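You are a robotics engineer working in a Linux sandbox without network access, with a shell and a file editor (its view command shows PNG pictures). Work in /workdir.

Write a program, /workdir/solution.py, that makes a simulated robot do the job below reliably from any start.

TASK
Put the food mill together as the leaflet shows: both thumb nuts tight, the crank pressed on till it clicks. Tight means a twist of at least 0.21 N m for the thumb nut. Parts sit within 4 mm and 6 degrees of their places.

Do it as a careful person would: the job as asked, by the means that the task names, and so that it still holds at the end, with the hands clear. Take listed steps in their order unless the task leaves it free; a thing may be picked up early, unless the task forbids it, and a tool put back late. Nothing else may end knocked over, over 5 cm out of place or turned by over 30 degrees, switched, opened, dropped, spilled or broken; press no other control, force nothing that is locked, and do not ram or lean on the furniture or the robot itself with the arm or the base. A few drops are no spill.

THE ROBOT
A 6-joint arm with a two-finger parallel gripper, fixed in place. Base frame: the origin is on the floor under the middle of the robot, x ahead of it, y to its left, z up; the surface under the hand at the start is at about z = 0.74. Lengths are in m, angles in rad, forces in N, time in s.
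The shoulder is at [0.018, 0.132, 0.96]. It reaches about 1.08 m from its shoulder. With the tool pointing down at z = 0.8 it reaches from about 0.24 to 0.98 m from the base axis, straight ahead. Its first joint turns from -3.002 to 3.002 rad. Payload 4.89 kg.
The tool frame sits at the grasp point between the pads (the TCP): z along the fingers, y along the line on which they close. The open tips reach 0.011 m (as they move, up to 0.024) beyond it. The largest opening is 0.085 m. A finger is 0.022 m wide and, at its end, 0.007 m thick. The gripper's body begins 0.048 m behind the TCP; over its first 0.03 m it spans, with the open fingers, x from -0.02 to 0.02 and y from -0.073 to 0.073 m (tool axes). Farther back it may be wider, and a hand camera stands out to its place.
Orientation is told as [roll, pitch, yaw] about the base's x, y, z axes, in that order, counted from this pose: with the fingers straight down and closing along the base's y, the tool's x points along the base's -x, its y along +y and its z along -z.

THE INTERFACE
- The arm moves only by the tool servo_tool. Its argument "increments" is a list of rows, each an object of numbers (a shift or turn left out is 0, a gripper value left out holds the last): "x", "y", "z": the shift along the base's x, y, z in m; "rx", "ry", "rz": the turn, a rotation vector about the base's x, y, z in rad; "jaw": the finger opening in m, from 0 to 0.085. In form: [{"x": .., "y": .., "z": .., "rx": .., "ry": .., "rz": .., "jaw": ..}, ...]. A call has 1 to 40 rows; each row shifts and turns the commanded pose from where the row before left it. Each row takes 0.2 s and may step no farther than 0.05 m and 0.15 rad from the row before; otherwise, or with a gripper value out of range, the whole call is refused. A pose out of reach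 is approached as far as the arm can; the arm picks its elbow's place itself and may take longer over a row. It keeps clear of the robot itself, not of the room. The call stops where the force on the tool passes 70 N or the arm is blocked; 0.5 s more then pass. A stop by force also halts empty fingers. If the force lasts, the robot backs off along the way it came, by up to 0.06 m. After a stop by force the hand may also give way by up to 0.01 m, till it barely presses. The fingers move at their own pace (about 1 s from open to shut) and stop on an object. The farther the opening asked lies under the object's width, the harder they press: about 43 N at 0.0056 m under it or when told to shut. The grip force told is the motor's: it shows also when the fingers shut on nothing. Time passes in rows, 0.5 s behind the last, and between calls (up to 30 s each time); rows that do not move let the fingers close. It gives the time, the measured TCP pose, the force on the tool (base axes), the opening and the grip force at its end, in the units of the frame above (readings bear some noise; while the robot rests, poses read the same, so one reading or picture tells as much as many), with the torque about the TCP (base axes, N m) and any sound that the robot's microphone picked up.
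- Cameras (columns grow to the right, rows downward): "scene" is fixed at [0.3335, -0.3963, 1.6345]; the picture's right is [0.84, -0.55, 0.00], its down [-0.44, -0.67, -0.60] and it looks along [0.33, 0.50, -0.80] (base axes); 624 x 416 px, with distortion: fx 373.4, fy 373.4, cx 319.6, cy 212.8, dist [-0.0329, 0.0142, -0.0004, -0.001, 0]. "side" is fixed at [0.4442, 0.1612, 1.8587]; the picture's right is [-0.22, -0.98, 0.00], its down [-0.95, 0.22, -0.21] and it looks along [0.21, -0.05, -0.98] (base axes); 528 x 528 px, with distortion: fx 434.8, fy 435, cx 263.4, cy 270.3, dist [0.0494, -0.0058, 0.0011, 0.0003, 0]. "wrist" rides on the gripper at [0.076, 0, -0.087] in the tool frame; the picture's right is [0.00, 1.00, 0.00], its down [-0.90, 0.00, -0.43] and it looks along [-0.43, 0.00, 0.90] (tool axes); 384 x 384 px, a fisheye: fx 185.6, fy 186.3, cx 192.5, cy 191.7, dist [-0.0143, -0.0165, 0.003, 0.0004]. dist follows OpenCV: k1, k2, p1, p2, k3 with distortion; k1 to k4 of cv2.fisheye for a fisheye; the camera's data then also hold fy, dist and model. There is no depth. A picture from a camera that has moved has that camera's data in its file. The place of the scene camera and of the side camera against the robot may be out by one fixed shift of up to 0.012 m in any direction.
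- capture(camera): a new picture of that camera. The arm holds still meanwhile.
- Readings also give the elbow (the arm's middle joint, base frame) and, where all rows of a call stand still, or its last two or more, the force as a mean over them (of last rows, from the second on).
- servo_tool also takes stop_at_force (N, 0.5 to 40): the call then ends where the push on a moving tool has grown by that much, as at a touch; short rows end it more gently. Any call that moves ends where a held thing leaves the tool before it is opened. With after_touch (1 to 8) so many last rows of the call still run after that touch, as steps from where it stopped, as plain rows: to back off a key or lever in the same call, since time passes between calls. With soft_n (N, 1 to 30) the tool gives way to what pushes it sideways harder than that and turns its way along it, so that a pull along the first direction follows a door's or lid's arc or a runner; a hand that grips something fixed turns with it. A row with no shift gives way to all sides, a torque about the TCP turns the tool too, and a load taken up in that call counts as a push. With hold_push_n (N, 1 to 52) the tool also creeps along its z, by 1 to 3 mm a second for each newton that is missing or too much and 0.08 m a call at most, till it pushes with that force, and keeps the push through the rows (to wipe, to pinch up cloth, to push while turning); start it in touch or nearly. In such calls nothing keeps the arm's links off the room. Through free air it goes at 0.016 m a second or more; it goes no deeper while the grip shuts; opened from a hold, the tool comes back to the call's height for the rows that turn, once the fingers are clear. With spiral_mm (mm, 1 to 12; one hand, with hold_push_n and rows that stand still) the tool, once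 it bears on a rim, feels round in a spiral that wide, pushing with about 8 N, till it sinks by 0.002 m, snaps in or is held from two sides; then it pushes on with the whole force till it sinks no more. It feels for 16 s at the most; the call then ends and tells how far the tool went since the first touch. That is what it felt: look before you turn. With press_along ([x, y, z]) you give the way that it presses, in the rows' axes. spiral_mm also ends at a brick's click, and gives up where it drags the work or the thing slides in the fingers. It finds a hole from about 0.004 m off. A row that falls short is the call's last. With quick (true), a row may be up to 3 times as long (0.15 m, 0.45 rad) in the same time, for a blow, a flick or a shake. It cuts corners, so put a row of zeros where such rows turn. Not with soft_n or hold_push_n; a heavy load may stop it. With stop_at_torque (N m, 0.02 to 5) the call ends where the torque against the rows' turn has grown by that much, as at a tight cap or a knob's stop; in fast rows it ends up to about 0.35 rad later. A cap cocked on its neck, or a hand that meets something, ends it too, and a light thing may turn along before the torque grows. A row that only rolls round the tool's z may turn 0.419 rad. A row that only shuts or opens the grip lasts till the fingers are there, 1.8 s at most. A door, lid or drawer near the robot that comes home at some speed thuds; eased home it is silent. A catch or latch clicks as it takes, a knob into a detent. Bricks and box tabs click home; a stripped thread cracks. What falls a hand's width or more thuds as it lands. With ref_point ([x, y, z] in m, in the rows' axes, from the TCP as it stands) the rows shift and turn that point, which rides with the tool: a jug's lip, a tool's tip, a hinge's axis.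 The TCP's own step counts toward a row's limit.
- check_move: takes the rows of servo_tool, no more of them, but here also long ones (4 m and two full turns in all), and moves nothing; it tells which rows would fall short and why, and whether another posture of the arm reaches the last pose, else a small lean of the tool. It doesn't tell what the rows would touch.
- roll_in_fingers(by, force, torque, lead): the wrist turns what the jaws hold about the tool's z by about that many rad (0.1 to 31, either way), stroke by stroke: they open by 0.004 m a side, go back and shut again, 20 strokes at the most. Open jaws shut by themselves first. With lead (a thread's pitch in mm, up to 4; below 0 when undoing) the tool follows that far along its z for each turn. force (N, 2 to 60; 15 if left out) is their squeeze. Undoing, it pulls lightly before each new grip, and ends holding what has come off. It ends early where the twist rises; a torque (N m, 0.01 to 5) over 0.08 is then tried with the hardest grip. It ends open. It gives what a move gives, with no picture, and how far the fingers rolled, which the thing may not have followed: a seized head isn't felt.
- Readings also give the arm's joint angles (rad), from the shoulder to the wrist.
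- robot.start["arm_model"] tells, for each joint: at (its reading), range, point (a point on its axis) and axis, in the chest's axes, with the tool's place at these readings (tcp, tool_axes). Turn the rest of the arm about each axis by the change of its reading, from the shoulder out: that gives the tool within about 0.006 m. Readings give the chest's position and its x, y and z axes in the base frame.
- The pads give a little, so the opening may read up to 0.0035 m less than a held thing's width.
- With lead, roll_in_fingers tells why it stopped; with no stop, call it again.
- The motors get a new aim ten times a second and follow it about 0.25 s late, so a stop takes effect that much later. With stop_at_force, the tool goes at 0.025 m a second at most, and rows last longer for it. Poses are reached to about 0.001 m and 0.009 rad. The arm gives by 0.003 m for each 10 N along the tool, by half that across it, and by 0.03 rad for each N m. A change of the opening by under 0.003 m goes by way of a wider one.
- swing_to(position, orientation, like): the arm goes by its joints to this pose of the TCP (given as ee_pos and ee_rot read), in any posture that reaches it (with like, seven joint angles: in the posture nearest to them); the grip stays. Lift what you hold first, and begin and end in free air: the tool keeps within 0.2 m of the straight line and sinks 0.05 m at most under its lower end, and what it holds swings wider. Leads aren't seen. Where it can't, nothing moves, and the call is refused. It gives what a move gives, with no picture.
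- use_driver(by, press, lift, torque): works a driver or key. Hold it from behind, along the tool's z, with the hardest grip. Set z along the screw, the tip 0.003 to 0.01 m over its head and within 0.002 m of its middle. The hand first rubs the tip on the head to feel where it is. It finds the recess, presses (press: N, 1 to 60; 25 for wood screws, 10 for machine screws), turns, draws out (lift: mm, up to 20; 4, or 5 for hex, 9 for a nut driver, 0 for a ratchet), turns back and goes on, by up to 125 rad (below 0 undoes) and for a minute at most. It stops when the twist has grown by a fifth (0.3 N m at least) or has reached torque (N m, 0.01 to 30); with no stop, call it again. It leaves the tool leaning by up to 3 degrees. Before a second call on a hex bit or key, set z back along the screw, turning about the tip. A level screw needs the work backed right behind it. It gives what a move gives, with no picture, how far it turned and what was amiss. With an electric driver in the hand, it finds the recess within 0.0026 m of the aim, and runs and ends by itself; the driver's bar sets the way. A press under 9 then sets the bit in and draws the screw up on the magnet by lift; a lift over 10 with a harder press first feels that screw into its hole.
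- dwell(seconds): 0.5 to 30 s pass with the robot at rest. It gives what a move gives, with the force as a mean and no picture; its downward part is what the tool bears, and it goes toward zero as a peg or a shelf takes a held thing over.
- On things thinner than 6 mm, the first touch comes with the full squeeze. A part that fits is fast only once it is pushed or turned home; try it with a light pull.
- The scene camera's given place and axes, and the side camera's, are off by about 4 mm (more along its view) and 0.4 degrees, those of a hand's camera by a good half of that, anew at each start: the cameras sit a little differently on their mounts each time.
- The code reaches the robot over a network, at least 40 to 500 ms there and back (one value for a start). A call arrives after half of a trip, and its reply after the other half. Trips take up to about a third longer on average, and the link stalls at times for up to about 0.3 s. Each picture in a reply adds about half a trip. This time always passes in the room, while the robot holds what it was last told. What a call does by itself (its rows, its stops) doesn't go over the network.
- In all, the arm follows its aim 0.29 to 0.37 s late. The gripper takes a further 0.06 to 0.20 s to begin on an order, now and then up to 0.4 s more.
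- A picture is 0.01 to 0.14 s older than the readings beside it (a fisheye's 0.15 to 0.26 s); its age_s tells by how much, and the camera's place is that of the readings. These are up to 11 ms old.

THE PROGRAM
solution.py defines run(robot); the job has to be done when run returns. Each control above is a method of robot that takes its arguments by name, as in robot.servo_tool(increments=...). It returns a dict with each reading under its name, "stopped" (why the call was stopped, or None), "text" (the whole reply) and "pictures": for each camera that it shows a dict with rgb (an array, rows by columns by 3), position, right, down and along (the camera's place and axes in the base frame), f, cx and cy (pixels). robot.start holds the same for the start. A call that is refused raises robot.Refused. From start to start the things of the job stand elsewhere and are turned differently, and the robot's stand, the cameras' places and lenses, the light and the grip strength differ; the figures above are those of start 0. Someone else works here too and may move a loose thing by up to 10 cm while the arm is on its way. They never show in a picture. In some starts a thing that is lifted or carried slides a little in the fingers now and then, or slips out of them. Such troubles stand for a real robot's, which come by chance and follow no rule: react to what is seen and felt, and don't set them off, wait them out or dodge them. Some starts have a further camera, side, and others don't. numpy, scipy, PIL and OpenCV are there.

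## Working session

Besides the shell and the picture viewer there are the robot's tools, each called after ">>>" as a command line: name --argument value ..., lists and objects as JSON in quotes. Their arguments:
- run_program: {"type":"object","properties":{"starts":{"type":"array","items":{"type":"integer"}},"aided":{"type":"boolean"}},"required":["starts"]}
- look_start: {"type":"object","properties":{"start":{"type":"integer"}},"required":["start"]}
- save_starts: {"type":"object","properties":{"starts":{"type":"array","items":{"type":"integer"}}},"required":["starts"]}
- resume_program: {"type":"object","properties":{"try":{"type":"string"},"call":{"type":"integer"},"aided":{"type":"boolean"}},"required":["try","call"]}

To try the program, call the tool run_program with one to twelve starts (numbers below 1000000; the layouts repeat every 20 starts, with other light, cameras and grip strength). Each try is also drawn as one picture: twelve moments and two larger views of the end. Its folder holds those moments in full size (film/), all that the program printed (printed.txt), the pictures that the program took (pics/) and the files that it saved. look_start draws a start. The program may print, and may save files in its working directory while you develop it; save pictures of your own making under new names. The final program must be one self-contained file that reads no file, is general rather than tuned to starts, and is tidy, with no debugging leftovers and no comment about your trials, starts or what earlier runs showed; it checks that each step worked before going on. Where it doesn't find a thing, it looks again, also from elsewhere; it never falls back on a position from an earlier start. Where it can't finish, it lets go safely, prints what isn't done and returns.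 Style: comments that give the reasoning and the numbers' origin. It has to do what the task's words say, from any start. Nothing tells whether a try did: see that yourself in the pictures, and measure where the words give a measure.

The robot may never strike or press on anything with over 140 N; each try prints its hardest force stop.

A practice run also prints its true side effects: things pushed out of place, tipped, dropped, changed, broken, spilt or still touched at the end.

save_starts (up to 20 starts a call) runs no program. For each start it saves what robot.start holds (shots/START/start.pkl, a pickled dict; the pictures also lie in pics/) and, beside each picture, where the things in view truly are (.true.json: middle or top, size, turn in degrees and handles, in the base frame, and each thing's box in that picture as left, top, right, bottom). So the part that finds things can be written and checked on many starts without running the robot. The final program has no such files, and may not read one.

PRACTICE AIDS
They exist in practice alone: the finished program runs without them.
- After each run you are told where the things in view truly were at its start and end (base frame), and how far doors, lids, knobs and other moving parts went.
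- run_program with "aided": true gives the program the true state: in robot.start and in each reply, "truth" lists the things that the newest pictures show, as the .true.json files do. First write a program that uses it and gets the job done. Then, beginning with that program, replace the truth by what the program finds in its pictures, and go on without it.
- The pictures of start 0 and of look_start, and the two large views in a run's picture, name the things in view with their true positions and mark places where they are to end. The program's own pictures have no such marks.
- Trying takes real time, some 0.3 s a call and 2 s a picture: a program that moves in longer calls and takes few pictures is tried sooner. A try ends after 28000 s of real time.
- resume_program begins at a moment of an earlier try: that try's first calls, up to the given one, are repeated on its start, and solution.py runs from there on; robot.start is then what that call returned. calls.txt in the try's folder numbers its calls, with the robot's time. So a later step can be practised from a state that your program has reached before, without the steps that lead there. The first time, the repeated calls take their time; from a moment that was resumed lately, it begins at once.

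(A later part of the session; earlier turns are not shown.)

```bash
cd /workdir && ls && wc -l src/*.py dev/*.py dev/*.sh && cat src/00_head.py src/10_shape.py src/20_parts.py
```

```text
__pycache__
dev
old
pics
runs
shots
solution.py
src
start0
v
    82 src/00_head.py
   170 src/10_shape.py
   164 src/20_parts.py
   317 src/30_view.py
   161 src/50_arm.py
   145 src/60_bench.py
   173 src/65_eyes.py
   170 src/70_hands.py
   285 src/80_job.py
    34 dev/ba.py
    43 dev/base0.py
    57 dev/cam0.py
    18 dev/common.py
    14 dev/e1.py
    16 dev/e2.py
    27 dev/e3.py
    23 dev/e4.py
    22 dev/e5.py
    14 dev/e6.py
   117 dev/e7.py
    38 dev/e8.py
    14 dev/e9.py
    28 dev/env.py
    10 dev/f1.py
     9 dev/f2.py
    11 dev/f3.py
    31 dev/gt.py
    10 dev/m1.py
    10 dev/m2.py
    17 dev/m3.py
    28 dev/m4.py
    14 dev/m5.py
    82 dev/meas.py
    68 dev/pb.py
    10 dev/pb2.py
    46 dev/pb3.py
     7 dev/rolls.py
    51 dev/spy.py
    20 dev/t1.py
    12 dev/t2.py
    46 dev/t3.py
    25 dev/t4.py
    28 dev/t5.py
    18 dev/t6.py
    18 dev/t7.py
    38 dev/brief.sh
     3 dev/build.sh
  2744 total
"""Puts the food mill together in the leaflet's order.

Every part has a small solid model. It is found by matching the model's outline
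and colours in pictures of the hand camera, gripped, measured again in the
fingers, set in its place by touch, and then checked by sight and by feel.

Poses are 4 x 4 matrices in the base frame. Units are m, rad, N and s, except
in the models, which are drawn in mm.
"""
import itertools

import cv2
import numpy as np
from scipy import ndimage
from scipy.spatial import cKDTree
from scipy.spatial.transform import Rotation

MM = 0.001
DEG = np.pi / 180
X, Y, Z = np.eye(3)


# ---------------------------------------------------------------- geometry

def turn(vector):
    return cv2.Rodrigues(np.asarray(vector, float))[0]


def turn_vector(rotation):
    return Rotation.from_matrix(rotation).as_rotvec()


def unit(v):
    v = np.asarray(v, float)
    return v / (np.linalg.norm(v, axis=-1, keepdims=True) + 1e-12)


def norm(v):
    return np.linalg.norm(v, axis=-1)


def angle_between(a, b):
    return np.arctan2(norm(np.cross(a, b)), np.dot(a, b))


def swing(a, b):
    """The shortest rotation that takes direction a to direction b."""
    return turn(unit(np.cross(a, b)) * angle_between(a, b))


def pose(position=(0, 0, 0), rotation=np.eye(3)):
    matrix = np.eye(4)
    matrix[:3, :3], matrix[:3, 3] = rotation, position
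    return matrix


def spin(vector):
    return pose(rotation=turn(vector))


def inverse(matrix):
    return pose(-matrix[:3, :3].T @ matrix[:3, 3], matrix[:3, :3].T)


def apply(matrix, points):
    return np.asarray(points) @ matrix[:3, :3].T + matrix[:3, 3]


def raised(matrix, height):
    return pose(Z * height) @ matrix


def heading(v):
    return np.arctan2(v[1], v[0])


def tilt_of(matrix):
    return angle_between(matrix[:3, 2], Z)


FINGERS_DOWN = turn(Y * np.pi)


# ------------------------------------------------------------------ models

STEEL, BLACK, RED, CREAM, WOOD, ANY = range(6)
SKETCH_EDGES, SKETCH_SPOTS = 48, 16


def lathe(profile, paint, sides=32, x=0.0, y=0.0):
    """A turned piece; (radius, height) runs anticlockwise round its section."""
    angles = (np.arange(sides) + 0.5) * 2 * np.pi / sides
    rings = [np.c_[x + r * np.cos(angles), y + r * np.sin(angles), np.full(sides, z)]
             for r, z in profile]
    return np.array(rings), paint


def cylinder(radius, low, high, paint, **where):
    return lathe([(0, low), (radius, low), (radius, high), (0, high)], paint, **where)


def hole(radius, low, high, paint, x):
    """The two edges of a drilled hole; the plate round it stays solid."""
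    lip = radius + 0.01
    return lathe([(lip, high), (radius, high), (radius, low), (lip, low)], paint, 16, x)


def block(xs, ys, zs, paint):
    corners = np.array([(xs[0], ys[0]), (xs[1], ys[0]), (xs[1], ys[1]), (xs[0], ys[1])], float)
    middle = np.tile(corners.mean(0), (4, 1))
    layers = [(middle, zs[0]), (corners, zs[0]), (corners, zs[1]), (middle, zs[1])]
    return np.array([np.c_[ring, np.full(4, z)] for ring, z in layers]), paint


def spread(weights, count):
    """Picks count items evenly by weight; gives their indices and the fraction into each."""
    total = np.cumsum(weights)
    marks = (np.arange(count) + 0.5) / count * total[-1]
    index = np.searchsorted(total, marks)
    return index, 1 - (total[index] - marks) / weights[index]


class Shape:
    """A solid of pieces, each a stack of closed rings, that tells how it looks from a point."""

    def __init__(self, pieces):
        self.pieces = pieces
        quads, paints, edges, sides = [], [], [], []
        for rings, paint in pieces:
            ring = rings * MM
            ahead = np.roll(ring, -1, 1)
            quad = np.stack([ring[:-1], ahead[:-1], ahead[1:], ring[1:]], 2)
            face = len(paints) + np.arange(quad.shape[0] * quad.shape[1]).reshape(quad.shape[:2])
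            quads.append(quad.reshape(-1, 4, 3))
            paints += [paint] * face.size
            edges += [np.stack([ring[1:-1], ahead[1:-1]], 2), np.stack([ring[:-1], ring[1:]], 2)]
            sides += [np.stack([face[:-1], face[1:]], 2), np.stack([np.roll(face, 1, 1), face], 2)]
        quads = np.concatenate(quads)
        self.edges = np.concatenate([e.reshape(-1, 2, 3) for e in edges])
        self.sides = np.concatenate([s.reshape(-1, 2) for s in sides])
        self.middles = quads.mean(1)
        self.normals = unit(np.cross(quads[:, 2] - quads[:, 0], quads[:, 3] - quads[:, 1]))
        self.sharp = self.normals[self.sides].prod(1).sum(1) < np.cos(55 * DEG)

        triangles = np.concatenate([quads[:, [0, 1, 2]], quads[:, [0, 2, 3]]])
        area = norm(np.cross(triangles[:, 1] - triangles[:, 0], triangles[:, 2] - triangles[:, 0])) / 2
        self.triangles = triangles[area > 3e-8]
        # About one point to each 3 mm square: fine enough for clearances of a few mm.
        index, _ = spread(area, int(np.clip(area.sum() / (3 * MM) ** 2, 400, 9000)))
        shares = np.random.default_rng(0).dirichlet(np.ones(3), len(index))
        self.skin = np.einsum('nk,nkd->nd', shares, triangles[index])
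        self.skin_normals = self.normals[index % len(quads)]
        self.skin_paints = np.array(paints)[index % len(quads)]

        self.corners = np.unique(quads.reshape(-1, 3).round(5), axis=0)
        self.centre = (self.corners.min(0) + self.corners.max(0)) / 2
        self.radius = norm(self.corners - self.centre).max()
        self.sketches = {}

    def unhidden(self, points, eye):
        """Which points no face covers. A face must be 0.8 mm nearer, so that none hides its own edge."""
        a, b, c = np.moveaxis(self.triangles - eye, 1, 0)
        duals = np.stack([np.cross(b, c), np.cross(c, a), np.cross(a, b)])
        volume = (a * duals[0]).sum(1)
        front = volume < -1e-13
        duals = (duals[:, front] / volume[front, None]).astype(np.float32)
        rays = (points - eye - 0.8 * MM * unit(points - eye)).astype(np.float32)
        u, v, w = duals @ rays.T
        return ~((np.minimum(np.minimum(u, v), w) > -1e-4) & (u + v + w > 1)).any(0)

    def outline(self, eye, count):
        """Points and directions on the silhouette and the sharp edges that show from eye."""
        facing = (((eye - self.middles) * self.normals).sum(1) > 0)[self.sides]
        edges = self.edges[(facing[:, 0] != facing[:, 1]) | (self.sharp & facing.any(1))]
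        along = edges[:, 1] - edges[:, 0]
        rays = edges.mean(1) - eye
        index, share = spread(norm(np.cross(along, rays)) / norm(rays) ** 2, count)
        points = edges[index, 0] + share[:, None] * along[index]
        shown = self.unhidden(points, eye)
        return points[shown], unit(along[index[shown]])

    def surface(self, eye, count):
        """Points that show from eye, with their paints."""
        frontal = (unit(eye - self.skin) * self.skin_normals).sum(1)
        index, _ = spread(np.maximum(frontal - 0.2, 0), count)
        index = index[self.unhidden(self.skin[index], eye)]
        return self.skin[index], self.skin_paints[index]

    def sketch(self, direction):
        """A coarse look from a direction of whole numbers: rows of point, edge direction, paint."""
        if direction not in self.sketches:
            eye = self.centre + max(0.27, 2 * self.radius) * unit(np.add(direction, (0.01, 0.02, 0.03)))
            points, along = self.outline(eye, 2 * SKETCH_EDGES)
            spots, paints = self.surface(eye, 2 * SKETCH_SPOTS)
            edges = np.c_[points, along, np.zeros(len(points))]
            spots = np.c_[spots, np.zeros_like(spots), paints]
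            self.sketches[direction] = np.vstack([edges[spread(np.ones(len(edges)), SKETCH_EDGES)[0]],
                                                  spots[spread(np.ones(len(spots)), SKETCH_SPOTS)[0]]])
        return self.sketches[direction]


def joined(placed):
    """One shape out of (shape, pose) pairs."""
    return Shape([(apply(at, rings * MM) / MM, paint)
                  for shape, at in placed for rings, paint in shape.pieces])


def tip_reach(opening):
    """How far the finger tips lie beyond the TCP.

    They swing on links 57.5 mm long, which gives the stated 11 mm open and 24 mm shut.
    """
    return np.sqrt(0.0575 ** 2 - (opening / 2 - 0.0057) ** 2) - 0.033


def hand_boxes(opening):
    """The hand as boxes (low and high corner, tool frame): the two pads come first."""
    half, tip = opening / 2, tip_reach(opening)
    finger = np.array([
        [(-0.011, half, tip - 0.038), (0.011, half + 0.0075, tip)],                  # pad
        [(-0.008, half + 0.007, tip - 0.04), (0.008, half + 0.0135, tip - 0.005)],   # its backing
        [(-0.019, half + 0.002, tip - 0.06), (0.019, half + 0.018, tip - 0.038)],    # knuckle
        [(-0.014, half + 0.012, tip - 0.075), (0.014, half + 0.034, tip - 0.043)],   # outer link
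        [(-0.02, half / 2 + 0.002, -0.08), (0.02, half / 2 + 0.022, tip - 0.055)],   # inner link
        [(-0.014, 0.02, -0.095), (0.014, 0.062 + 0.26 * half, tip - 0.07)]])         # drive link
    body = np.array([
        [(-0.021, -0.04, -0.09), (0.021, 0.04, -0.063)],      # palm
        [(-0.041, -0.041, -0.3), (0.041, 0.041, -0.09)],      # flange and wrist
        [(-0.063, -0.017, -0.135), (-0.03, 0.017, -0.088)],   # box opposite the camera
        [(0.03, -0.017, -0.135), (0.1, 0.017, -0.079)]])      # camera and its bracket
    pairs = np.stack([finger, np.sort(finger * (1, -1, 1), axis=1)], 1).reshape(-1, 2, 3)
    return np.concatenate([pairs, body])


class PadEdges:
    """The edges of the pads' dark facings, 1 mm thick, that the hand camera sees (tool frame)."""

    def __init__(self, opening):
        corners = np.array([(-11, 0, -25), (-11, 0, 0), (-11, 0, 0), (11, 0, 0), (11, 1, 0), (11, 1, -30)]) * MM
        corners += (0, opening / 2 + 0.2 * MM, tip_reach(opening) - 0.7 * MM)
        self.edges = np.vstack([corners, corners * (1, -1, 1)]).reshape(-1, 2, 3)

    def outline(self, _eye, count):
        along = self.edges[:, 1] - self.edges[:, 0]
        index, share = spread(norm(along), count)
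        return self.edges[index, 0] + (0.1 + 0.8 * share[:, None]) * along[index], unit(along[index])


def box_corners(boxes):
    picks = np.array(list(itertools.product((0, 1), repeat=3)))
    return boxes[:, picks, np.arange(3)]


# The sizes are measured on close pictures of the parts. Rounded edges are drawn
# sharp, half a millimetre inside, which is where they show. Each origin is the
# middle of the part's underside.
POST_X, STUD_TOP, RING_TOP, BOSS_TOP, SHAFT_TOP, EAR_HEIGHT, HUB_TOP = 90, 166, 17.5, 18, 99, 61, 22.8


def stand_pieces():
    pieces = [block((-114.5, 114.5), (-74.6, 74.6), (2, 13), RED),
              lathe([(42.4, 14), (42.4, RING_TOP), (38.5, RING_TOP), (38.5, 14), (38.49, 14)], RED, 48)]
    for x in (-POST_X, POST_X):
        pieces += [lathe([(13.6, 13), (8.9, 26), (8.9, 130), (0, 130)], RED, 24, x),
                   lathe([(3.9, 130), (3.9, 164.5), (2.4, STUD_TOP), (0, STUD_TOP)], STEEL, 16, x)]
    return pieces


def bowl_pieces():
    return [lathe([(0, 0), (34.1, 0), (36.5, 7.5), (43.3, 12), (50.6, 17.7), (55.3, 24.2), (58.3, 36),
                   (60.5, 47), (62.4, 50.4), (58.4, 51.7), (56.5, 46), (54.6, 36), (52, 25),
                   (41, 14), (30, 8), (0, 8)], CREAM, 40)]


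def hopper_pieces():
    pieces = [lathe([(40.1, 3), (40.1, 0), (49.7, 0), (49.7, 11.3), (66.6, 64.8), (66.4, 65.4), (65.8, 65.8),
                     (65.1, 65.8), (64.3, 65.4), (63.9, 64.8), (47.5, 11.3), (47.5, 3.9), (40.1, 3.9), (40.1, 3)],
                    ANY, 48)]
    for side in (-1, 1):
        pieces += [block(sorted((side * 66, side * 104.5)), (-13.6, 13.6), (EAR_HEIGHT, 65.2), STEEL),
                   hole(5.2, EAR_HEIGHT, 65.2, STEEL, side * POST_X)]
    return pieces


def disc_pieces():
    return [cylinder(44.5, 0, 2.8, STEEL, sides=48),
            lathe([(10.01, 2.8), (10, 2.8), (10, BOSS_TOP), (4.5, BOSS_TOP), (4.5, 2.8)], BLACK, 24)]


def rotor_pieces():
    pieces = [lathe([(0, 0), (4, 0), (4, 13), (11.8, 13), (11.8, 26), (5, 26), (5, 97.2),
                     (3.4, SHAFT_TOP), (0, SHAFT_TOP)], STEEL, 24)]
    for start in (0, 180):
        # A blade climbs 22.8 mm over 150 degrees; its end rings shrink to a point to close it.
        shares = np.r_[0, np.linspace(0, 1, 6), 1]
        rings = np.array([[turn(Z * (start + 150 * s) * DEG) @ (r, 0, 0.8 + 22.8 * s + h)
                           for r, h in ((12, 0), (12, 1.5), (41.1, 1.5), (41.1, 0))] for s in shares])
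        rings[0], rings[-1] = rings[0].mean(0), rings[-1].mean(0)
        pieces.append((rings, STEEL))
    return pieces


def bar_pieces():
    return [block((-104.6, 104.6), (-13.6, 13.6), (0.5, 9.7), RED), hole(6.1, 0.5, 9.7, RED, 0),
            hole(5, 0.5, 9.7, RED, -POST_X), hole(5, 0.5, 9.7, RED, POST_X)]


def nut_pieces():
    """Drawn round: its ten flats depart from that by under half a millimetre."""
    return [lathe([(4.6, 5), (13.8, 5), (13.8, 17), (4.6, 17), (4.6, 5)], BLACK),
            lathe([(4.6, 5), (4.6, 0), (9.3, 0), (9.3, 5)], BLACK)]


def crank_pieces():
    return [lathe([(5.5, 15), (5.5, 0), (10.9, 0), (10.9, HUB_TOP), (0, HUB_TOP)], STEEL, 24),
            block((8, 65.4), (-6.3, 6.3), (17, 20.9), STEEL),
            lathe([(7.2, 20.9), (11.9, 45), (10.7, 51.5), (8.7, 55.4), (0, 55.8)], WOOD, 24, 58)]


def leaflet_pieces():
    """A card 420 mm wide that leans back by 28 degrees, to a height of 265 mm."""
    rings, paint = block((0, 1.5), (-210, 210), (0, 300), CREAM)
    return [(rings @ turn(Y * 28 * DEG).T, paint)]


def rack_pieces():
    """The board with the pegs and rests that the small parts are kept on."""
    return [block((-164.5, 164.5), (-139.5, 139.5), (0, 10), WOOD),
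            lathe([(10.5, 10), (10.5, 28), (4.5, 28), (4.5, 10)], WOOD, 16, 20, 75),
            cylinder(5, 10, 22, WOOD, sides=16, x=45, y=-20), block((30, 60), (-82, -74), (10, 28), WOOD),
            block((100, 150), (-64, -56), (10, 24), WOOD), block((100, 150), (56, 64), (10, 24), WOOD)]


def dish_pieces():
    """A saucer, drawn out to 90 by 290 mm."""
    rings, paint = lathe([(0, 0), (22, 0), (30, 14.5), (27.5, 16), (20, 4), (0.1, 4), (0, 4)], CREAM, 24)
    return [(rings + np.sign(rings) * (15, 115, 0), paint)]


class Grasp:
    """A way to hold a part: where the finger tips end (mm), where they point and along what they close."""

    def __init__(self, tips, pointing, closing, width, play, cost=0.0):
        self.width, self.opening, self.cost = width * MM, (width + 2 * play) * MM, cost
        self.tips = np.multiply(tips, MM)
        self.hand = pose(self.tips - pointing * tip_reach(self.width),
                         np.column_stack([np.cross(closing, pointing), closing, pointing]))


def rim_grasps(radius, height, slope, width, bearings):
    """One finger inside a flaring wall and one outside, both along the wall."""
    return [Grasp(turn(Z * bearing * DEG) @ (radius, 0, height), -frame[:, 2], side * frame[:, 0], width, 11)
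            for bearing in bearings for side in (-1, 1)
            for frame in [turn(Z * bearing * DEG) @ turn(Y * slope * DEG)]]


def pinch_grasps(middle, depth, width, bearings, leans, play=8, cost=0.0):
    """Across an upright piece, the tips depth beyond its middle; the hand may lean about the closing line."""
    grasps = []
    for bearing, lean in itertools.product(bearings, leans):
        closing = turn(Z * bearing * DEG) @ X
        pointing = turn(closing * lean * DEG) @ -Z
        # A leaning finger, 22 mm wide, is drawn back so that its corner goes no lower.
        short = min(11 * abs(np.sin(lean * DEG)), max(depth - 3, 0))
        grasps.append(Grasp(middle + pointing * (depth - short), pointing, closing, width, play, cost + abs(lean) / 15))
    return grasps


def lying(*poses):
    """Rotations of a part from (lean, bearing of its low side, number of headings)."""
    return np.array([turn(Z * 2 * np.pi * k / count) @ turn(turn(Z * bearing * DEG) @ Y * lean * DEG)
                     for lean, bearing, count in poses for k in range(count)])


class Kind:
    """A kind of part: its model, how it may lie (usual, or fallen over) and how to hold it.

    rest is the lean (degrees) at which it stands on a flat table.
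    """

    def __init__(self, name, pieces, usual, fallen=(), grasps=(), rest=0):
        self.name, self.shape, self.grasps, self.rest = name, Shape(pieces), grasps, rest
        self.usual, self.anyhow = lying(*usual), lying(*usual, *fallen)

    def odds(self, at):
        """A part is taken to have fallen over only where that matches clearly better."""
        return 1.0 if abs(np.arccos(self.usual[:, 2, 2]) - tilt_of(at)).min() < 15 * DEG else 0.85


LEANS = (0, -15, 15, -30, 30, -45, 45, -60, 60, -90, 90, -120, 120, -150, 150)
STAND = Kind('stand', stand_pieces(), [(0, 0, 45)])
LEAFLET = Kind('leaflet', leaflet_pieces(), [(0, 0, 144)])
RACK = Kind('parts board', rack_pieces(), [(0, 0, 144)])
DISH = Kind('dish', dish_pieces(), [(0, 0, 45)])
BOWL = Kind('bowl', bowl_pieces(), [(0, 0, 1), (8, 0, 8), (15, 0, 16)], [(30, 0, 24)],
            rim_grasps(55.5, 32, 12, 5.5, range(0, 360, 20)))
HOPPER = Kind('hopper', hopper_pieces(), [(0, 0, 45), (10, 0, 48), (10, 90, 48)],
              [(lean, b, 48) for lean in (25, 72) for b in (30, 90, 150)],
              # With an ear right under the camera, both ears' holes can be seen.
              [grasp for grasp in rim_grasps(58.3, 42, 17.5, 3.7, [ear + b for ear in (0, 180) for b in (-45, -35, 35, 45)])
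               if grasp.hand[0, 0] * grasp.tips[0] > 0])
DISC = Kind('sieve disc', disc_pieces(), [(0, 0, 1), (10, 0, 8), (22, 0, 16)], [(156, 0, 24)],
            pinch_grasps((0, 0, 11.5), 6, 20, range(0, 360, 20), LEANS[:5]))
ROTOR = Kind('rotor', rotor_pieces(), [(0, 0, 23), (13, 60, 24), (13, 90, 24), (13, 120, 24)],
             [(lean, b, 36) for lean in (35, 112) for b in range(0, 180, 30)],
             pinch_grasps((0, 0, 80), 16, 10, range(0, 360, 20), LEANS[:9], 11))
BAR = Kind('bridge bar', bar_pieces(), [(0, 0, 45)], [(90, 90, 45), (8, 0, 72)],
           pinch_grasps((0, 0, 5), 8, 28, (-90, 90), LEANS[:5])
           + pinch_grasps((0, 0, 5), 3, 28, (-90, 90), (0,), cost=1))
NUT = Kind('thumb nut', nut_pieces(), [(0, 0, 1), (20, 0, 8), (47, 0, 16), (90, 0, 24)], [(135, 0, 16), (180, 0, 1)],
           pinch_grasps((0, 0, 11), 7, 27, range(0, 360, 30), LEANS, 6))
CRANK = Kind('crank', crank_pieces(), [(3, 0, 48), (16, 0, 48), (27, 0, 48), (81, 88, 48), (81, -88, 48)],
             [(lean, b, 24) for lean in (45, 75, 105, 135, 165) for b in range(0, 360, 45)],
             pinch_grasps((0, 0, 13), 9, 22, (-90, 90), LEANS[:7], 7)
             + pinch_grasps((58, 0, 44), 7, 24, range(0, 360, 20), LEANS, 7, cost=10), rest=16)
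```

```bash
cd /workdir && cat src/50_arm.py src/60_bench.py
```

```text
# ------------------------------------------------------------------ moving

class Setback(Exception):
    """A step did not work out as it was tried."""


ROW_KEYS = ('x', 'y', 'z', 'rx', 'ry', 'rz')
OPEN = 0.085
# Rows of standing still before a picture: the arm follows late, and the picture is up to 0.26 s old.
REST = 2


def between(a, b, share):
    rotation = turn(share * turn_vector(b[:3, :3] @ a[:3, :3].T)) @ a[:3, :3]
    return pose(a[:3, 3] + share * (b[:3, 3] - a[:3, 3]), rotation)


def gap(a, b):
    """The distance and the angle between two poses."""
    return norm(b[:3, 3] - a[:3, 3]), norm(turn_vector(b[:3, :3] @ a[:3, :3].T))


def straight(a, b, step=0.04):
    """The poses of a straight move, one to a row (whose limits are 0.05 m and 0.15 rad)."""
    distance, angle = gap(a, b)
    count = int(max(1, np.ceil(distance / step), np.ceil(angle / min(0.14, 14 * step))))
    return [between(a, b, (k + 1) / count) for k in range(count)]


class Arm:
    """Keeps the commanded pose (aim) beside the measured one (pose), and knows the arm's reach."""

    def __init__(self, robot):
        self.robot = robot
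        start, model = robot.start, robot.start['arm_model']
        chest = pose(start['chest position'], np.transpose(start['chest axes']))
        self.joints = [k for k, axis in enumerate(model['axis']) if norm(axis) > 0.5]
        self.axes = unit(np.array(model['axis'])[self.joints]) @ chest[:3, :3].T
        self.points = apply(chest, np.array(model['point'])[self.joints])
        self.zero = np.array(model['at'])[self.joints]
        self.limits = np.array(model['range'])[self.joints]
        self.tool = chest @ pose(model['tcp'], Rotation.from_matrix(np.transpose(model['tool_axes'])).as_matrix())
        self.base = self.points[0] * (1, 1, 0)
        self.mount = np.eye(4)
        self.sounds = ''
        self.read(start)
        self.reset_aim()

    def reset_aim(self):
        self.aim, self.readings = self.pose, 1

    def read(self, reply):
        self.pose = pose(reply['ee_pos'], Rotation.from_euler('xyz', reply['ee_rot']).as_matrix() @ FINGERS_DOWN)
        self.angles = np.array(reply['joint angles'])[self.joints]
        self.force, self.torque = np.array(reply.get('mean force', reply['wrist_force'])), np.array(reply['ft_torque'])
        self.opening = reply['grip_width']
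        self.sounds += ''.join(line for line in reply['text'].splitlines() if line.startswith('heard'))
        return reply

    def forward(self, angles):
        """The tool's pose at these joint angles, and the joints' axes and points."""
        frame, axes, points = np.eye(4), [], []
        for axis, point, angle in zip(self.axes, self.points, angles - self.zero):
            axes.append(frame[:3, :3] @ axis)
            points.append(apply(frame, point))
            rotation = turn(axis * angle)
            frame = frame @ pose(point - rotation @ point, rotation)
        return frame @ self.tool, np.array(axes), np.array(points)

    def solve(self, target):
        """The joint angles (elbow up) that reach a pose well inside the joints' ranges, or None."""
        angles = self.zero.copy()
        angles[0] += heading(target[:3, 3] - self.base) - heading(self.tool[:3, 3] - self.base)
        for _ in range(25):
            # The last joint only rolls the tool, so the first five are solved for its place and axis.
            tool, axes, points = self.forward(angles)
            miss = np.r_[target[:3, 3] - tool[:3, 3], 0.3 * (target[:3, 2] - tool[:3, 2])]
            if norm(miss) < 3e-4:
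                break
            slope = np.c_[np.cross(axes, tool[:3, 3] - points), 0.3 * np.cross(axes, tool[:3, 2])][:5]
            step = np.linalg.solve(slope @ slope.T + 1e-5 * np.eye(5), slope @ miss)
            angles[:5] += step / max(1, abs(step).max() / 0.4)
        else:
            return None
        roll = angles[5] + heading(tool[:3, :3].T @ target[:3, 0])
        angles[5] = (roll + np.pi) % (2 * np.pi) - np.pi
        # A nearly straight elbow or wrist moves the tool poorly in one direction.
        spare = np.array([0.05, 0.05, 0.2, 0.05, 0.05, 0.06])
        inside = (angles > self.limits[:, 0] + spare) & (angles < self.limits[:, 1] - spare)
        return angles if inside.all() and abs(np.sin(angles[4])) > 0.3 else None

    def outward(self, position):
        return unit((position - self.base) * (1, 1, 0))

    def upright(self, position, yaw=0.0):
        """Fingers straight down; at a yaw of 0 the camera is on the robot's side."""
        return pose(position, turn(Z * (heading(self.outward(position)) + yaw)) @ FINGERS_DOWN)

    def sweep(self, target):
        """Poses from the aim to the target, on which the tool rolls the way round that the last joint allows."""
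        start, last = self.aim, self.solve(target)
        lean = turn_vector(swing(start[:3, 2], target[:3, 2]))
        roll = heading((turn(lean) @ start[:3, :3]).T @ target[:3, 0])
        if last is not None:
            change = last - self.angles
            roll += 2 * np.pi * np.round((change[5] - change[0] - roll) / (2 * np.pi))
        shift = target[:3, 3] - start[:3, 3]
        count = int(max(2, np.ceil(norm(shift) / 0.035), np.ceil(np.hypot(norm(lean), roll) / 0.135)))
        return [pose(start[:3, 3] + s * shift, turn(s * lean) @ start[:3, :3] @ turn(Z * s * roll))
                for s in np.linspace(0, 1, count + 1)]

    def follow(self, poses, jaw=None, rest=0, **options):
        """Runs through the poses, then stands for rest rows. Tells whether it got to the end."""
        rows = []
        for target in poses:
            # Rounded here, so that the aim kept is the very one that the robot adds up.
            step = np.r_[target[:3, 3] - self.aim[:3, 3],
                         turn_vector(target[:3, :3] @ self.aim[:3, :3].T)].round(4)
            self.aim = pose(self.aim[:3, 3] + step[:3], turn(step[3:]) @ self.aim[:3, :3])
            rows.append(dict(zip(ROW_KEYS, step.tolist())))
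        rows += [{'z': 0.0} for _ in range(rest)]
        if jaw is not None:
            rows[0]['jaw'] = float(np.clip(jaw, 0, OPEN))
        for first in range(0, len(rows), 40):
            reply = self.read(self.robot.servo_tool(increments=rows[first:first + 40], **options))
            if reply['stopped'] or 'short' in reply['text']:
                self.reset_aim()
                return False
        if poses and rest and norm(self.force[:2]) < 1.5 and abs(self.force[2]) < 3.5:
            # In free air the tool ends anywhere within a millimetre of the true aim, so the readings are averaged.
            self.readings = min(self.readings + 1, 8)
            self.aim = between(self.aim, self.pose, 1 / self.readings)
        return True

    def move(self, target, step=0.04, **options):
        return self.follow(straight(self.aim, target, step), **options)

    def feel(self, target, force, step=0.01):
        """Goes straight to a pose, unless the push grows by force first. Tells whether it got there."""
        start, readings = self.aim, self.readings
        if self.move(target, step, rest=REST, stop_at_force=force):
            return True
        way = target[:3, 3] - start[:3, 3]
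        self.aim = between(start, target, np.clip((self.pose - start)[:3, 3] @ way / (way @ way + 1e-12), 0, 1))
        self.readings = readings
        self.follow([], rest=REST)
        return False

    def grip(self, opening):
        self.follow([], jaw=opening, rest=REST)

    def roll(self, angle, **options):
        """Screws what is between the fingers. Tells how far they rolled, and whether the twist stopped them."""
        reply = self.read(self.robot.roll_in_fingers(by=angle, **options))
        self.reset_aim()
        return reply['fingers rolled'], 'torque asked for' in (reply['stopped'] or '')

    def look(self, camera='wrist'):
        picture = self.robot.capture(camera=camera)['pictures'][camera]
        return View(picture, self.mount, self.pose, self.opening) if camera == 'wrist' else View(picture)


# --------------------------------------------------------------- the table

# Heights over the table: of a board, of the other things that have no model, and of the tallest part.
BOARD, CLUTTER, TALLEST = 0.011, 0.055, 0.17
# From the first height the hand camera shows a quarter of the table; under the second the wrist clears the shelf.
OVERVIEW, CEILING = 0.24, 0.34
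HEADROOM = 0.022
# The walls stand 0.22 m behind the leaflet's foot and 0.72 m to its side; this leaves 3 to 4 cm.
BACK_WALL, SIDE_WALL = 0.19, 0.68
HOUSING = 0.065
# A true match agrees by 0.6 or more, the best chance match by under 0.5. A shape as large
# as the stand, or one that is tried at a single place, hardly reaches 0.25 by chance.
PRESENT, LIKELY, SURE = 0.3, 0.42, 0.5


class Thing:
    def __init__(self, kind):
        self.kind, self.name, self.shape = kind, kind.name, kind.shape
        self.at = None       # its pose, while it is loose and its place is known
        self.seated = None   # its pose on the stand, once it is part of the mill
        self.misses = []     # poses of the hand at which it could not be gripped

    @property
    def centre(self):
        return apply(self.at, self.shape.centre)

    @property
    def skin(self):
        return apply(self.at, self.shape.skin)


class Bench:
    """Knows where things are, and moves the hand about among them.

    The mill begins as the bare stand; each part that is put on becomes a piece of its shape.
    """

    def __init__(self, robot):
        self.arm = Arm(robot)
        self.level = 0.74
        self.table = None
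        self.leaflet, self.mill = Thing(LEAFLET), Thing(STAND)
        self.mill.seated = pose()
        self.parts = [Thing(kind) for kind in (BOWL, HOPPER, DISC, ROTOR, BAR, NUT, NUT, CRANK)]
        self.held = self.hold = None   # the part in the fingers, and its pose in the tool frame

    def placed(self, but=None):
        return [thing for thing in [self.leaflet, self.mill] + self.parts
                if thing.at is not None and thing not in (self.held, but)]

    def obstacles(self, but=None):
        return np.vstack([np.zeros((0, 3))] + [thing.skin for thing in self.placed(but)])

    def off_walls(self, points, room):
        """Which points keep so much room from the walls, as far as those are known."""
        if self.table is None:
            return np.ones(len(points), bool)
        x, y, _ = apply(inverse(self.table), points).T
        return (x + room < BACK_WALL) & (abs(y) + room < SIDE_WALL)

    def housings(self, hand):
        """The middles of the wrist's three housings; None if the hand is out of reach or too near a wall."""
        angles = self.arm.solve(hand) if hand[2, 3] < self.level + CEILING else None
        if angles is None:
            return None
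        wrist = np.vstack([self.arm.forward(angles)[2][3:5], apply(hand, Z * -0.242)])
        camera_and_palm = apply(hand, [(0.04, 0, -0.1), (0, 0, -0.04)])
        return wrist if self.off_walls(np.vstack([wrist, camera_and_palm]), HOUSING).all() else None

    def clearance(self, hand, opening, points):
        """The least gap between the hand and the points or the table; below 0 if the arm can't be there."""
        wrist = self.housings(hand)
        if wrist is None:
            return -1.0
        boxes, local = hand_boxes(opening), apply(inverse(hand), points)
        local = local[norm(local + Z * 0.13) < 0.2]
        heights = apply(hand, box_corners(boxes))[..., 2] - self.level
        # Only the pads and their backings may go lower than a board.
        return min(heights.min(), heights[4:].min() - BOARD,
                   np.maximum(boxes[:, :1] - local, local - boxes[:, 1:]).max(-1).min(initial=1),
                   wrist[:, 2].min() - self.level - CLUTTER - HOUSING,
                   norm(points - wrist[:, None]).min(initial=1) - HOUSING)

    def relief(self, floor=CLUTTER):
        """A map of the heights of all things, in cells of 1 cm."""
        points, tops = self.obstacles(), np.full((300, 300), self.level + floor)
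        np.maximum.at(tops, cells(points), points[:, 2])
        return tops

    def rise(self, hand, relief, berth=0.02):
        """How far a pose must rise for the hand and its load to be over everything within the berth."""
        corners = box_corners(hand_boxes(self.arm.opening if self.held else OPEN))
        body = ((corners[:, None] + corners[:, :, None]) / 2).reshape(-1, 3)
        if self.held:
            body = np.vstack([body, apply(self.hold, self.held.shape.skin[::5])])
        body, wrist = apply(hand, body), self.housings(hand)
        if wrist is not None:
            underside = HOUSING * unit(lattice(1.5, 1, (-0.6,)))
            body = np.vstack([body, *(wrist[:, None] + underside)])
        tops = ndimage.maximum_filter(relief, 1 + 2 * round(berth / 0.01))
        return max(0, (tops[cells(body)] + HEADROOM - body[:, 2]).max())

    def within_reach(self, hand, relief):
        """The pose, lifted over what is there and drawn in (or out) till the arm can be there; else None."""
        way = self.arm.outward(hand[:3, 3]) * np.sign(0.55 - norm(hand[:2, 3] - self.arm.base[:2]))
        for shift in np.arange(0, 0.25, 0.02):
            tried = pose(way * shift) @ hand
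            tried = raised(tried, self.rise(tried, relief, 0.03))
            if self.housings(tried) is not None:
                return tried
        return None

    def route(self, target):
        """A way that rises once and sinks once; bowed toward the robot where that keeps it lower or in reach."""
        arm, options = self.arm, []
        way = arm.sweep(target)
        unfound = self.mill.at is None or any(part.at is None and part.seated is None for part in self.parts)
        relief = self.relief(TALLEST if unfound and gap(arm.aim, target)[0] > 0.22 else CLUTTER)
        for bow in (0, 0.06, 0.12, 0.2, -0.08):
            path = [pose(-arm.outward(hand[:3, 3]) * bow * np.sin(share)) @ hand
                    for hand, share in zip(way, np.linspace(0, np.pi, len(way)))]
            places = np.array([hand[:3, 3] for hand in path])
            # Away from its ends the way keeps 10 cm off, as things may have been moved that far.
            berths = 0.02 + 0.4 * norm(places[:, None, :2] - places[[0, -1], :2]).min(1).clip(0, 0.2)
            needed = places[:, 2] + [self.rise(hand, relief, berth) for hand, berth in zip(path, berths)]
            tops = np.minimum(np.maximum.accumulate(needed), np.maximum.accumulate(needed[::-1])[::-1])
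            path = [raised(hand, up) for hand, up in zip(path, tops - places[:, 2])]
            barred = sum(self.housings(hand) is None for hand in path)
            options.append((barred + tops.max() + 0.4 * abs(bow), path))
            if not barred and tops.max() < places[[0, -1], 2].max() + 0.03:
                break
        path = min(options, key=lambda option: option[0])[1]
        return [arm.aim] + [hand for hand in path if self.housings(hand) is not None] + [target]

    def travel(self, target, jaw=None):
        path = self.route(target)
        rows = [hand for a, b in zip(path, path[1:]) if sum(gap(a, b)) > 1e-5 for hand in straight(a, b, 0.048)]
        if not self.arm.follow(rows, jaw=jaw, rest=REST):
            raise Setback('the arm stopped on its way')


def cells(points):
    return tuple(np.round(points[:, :2] / 0.01 + 150).astype(int).clip(0, 299).T)
```

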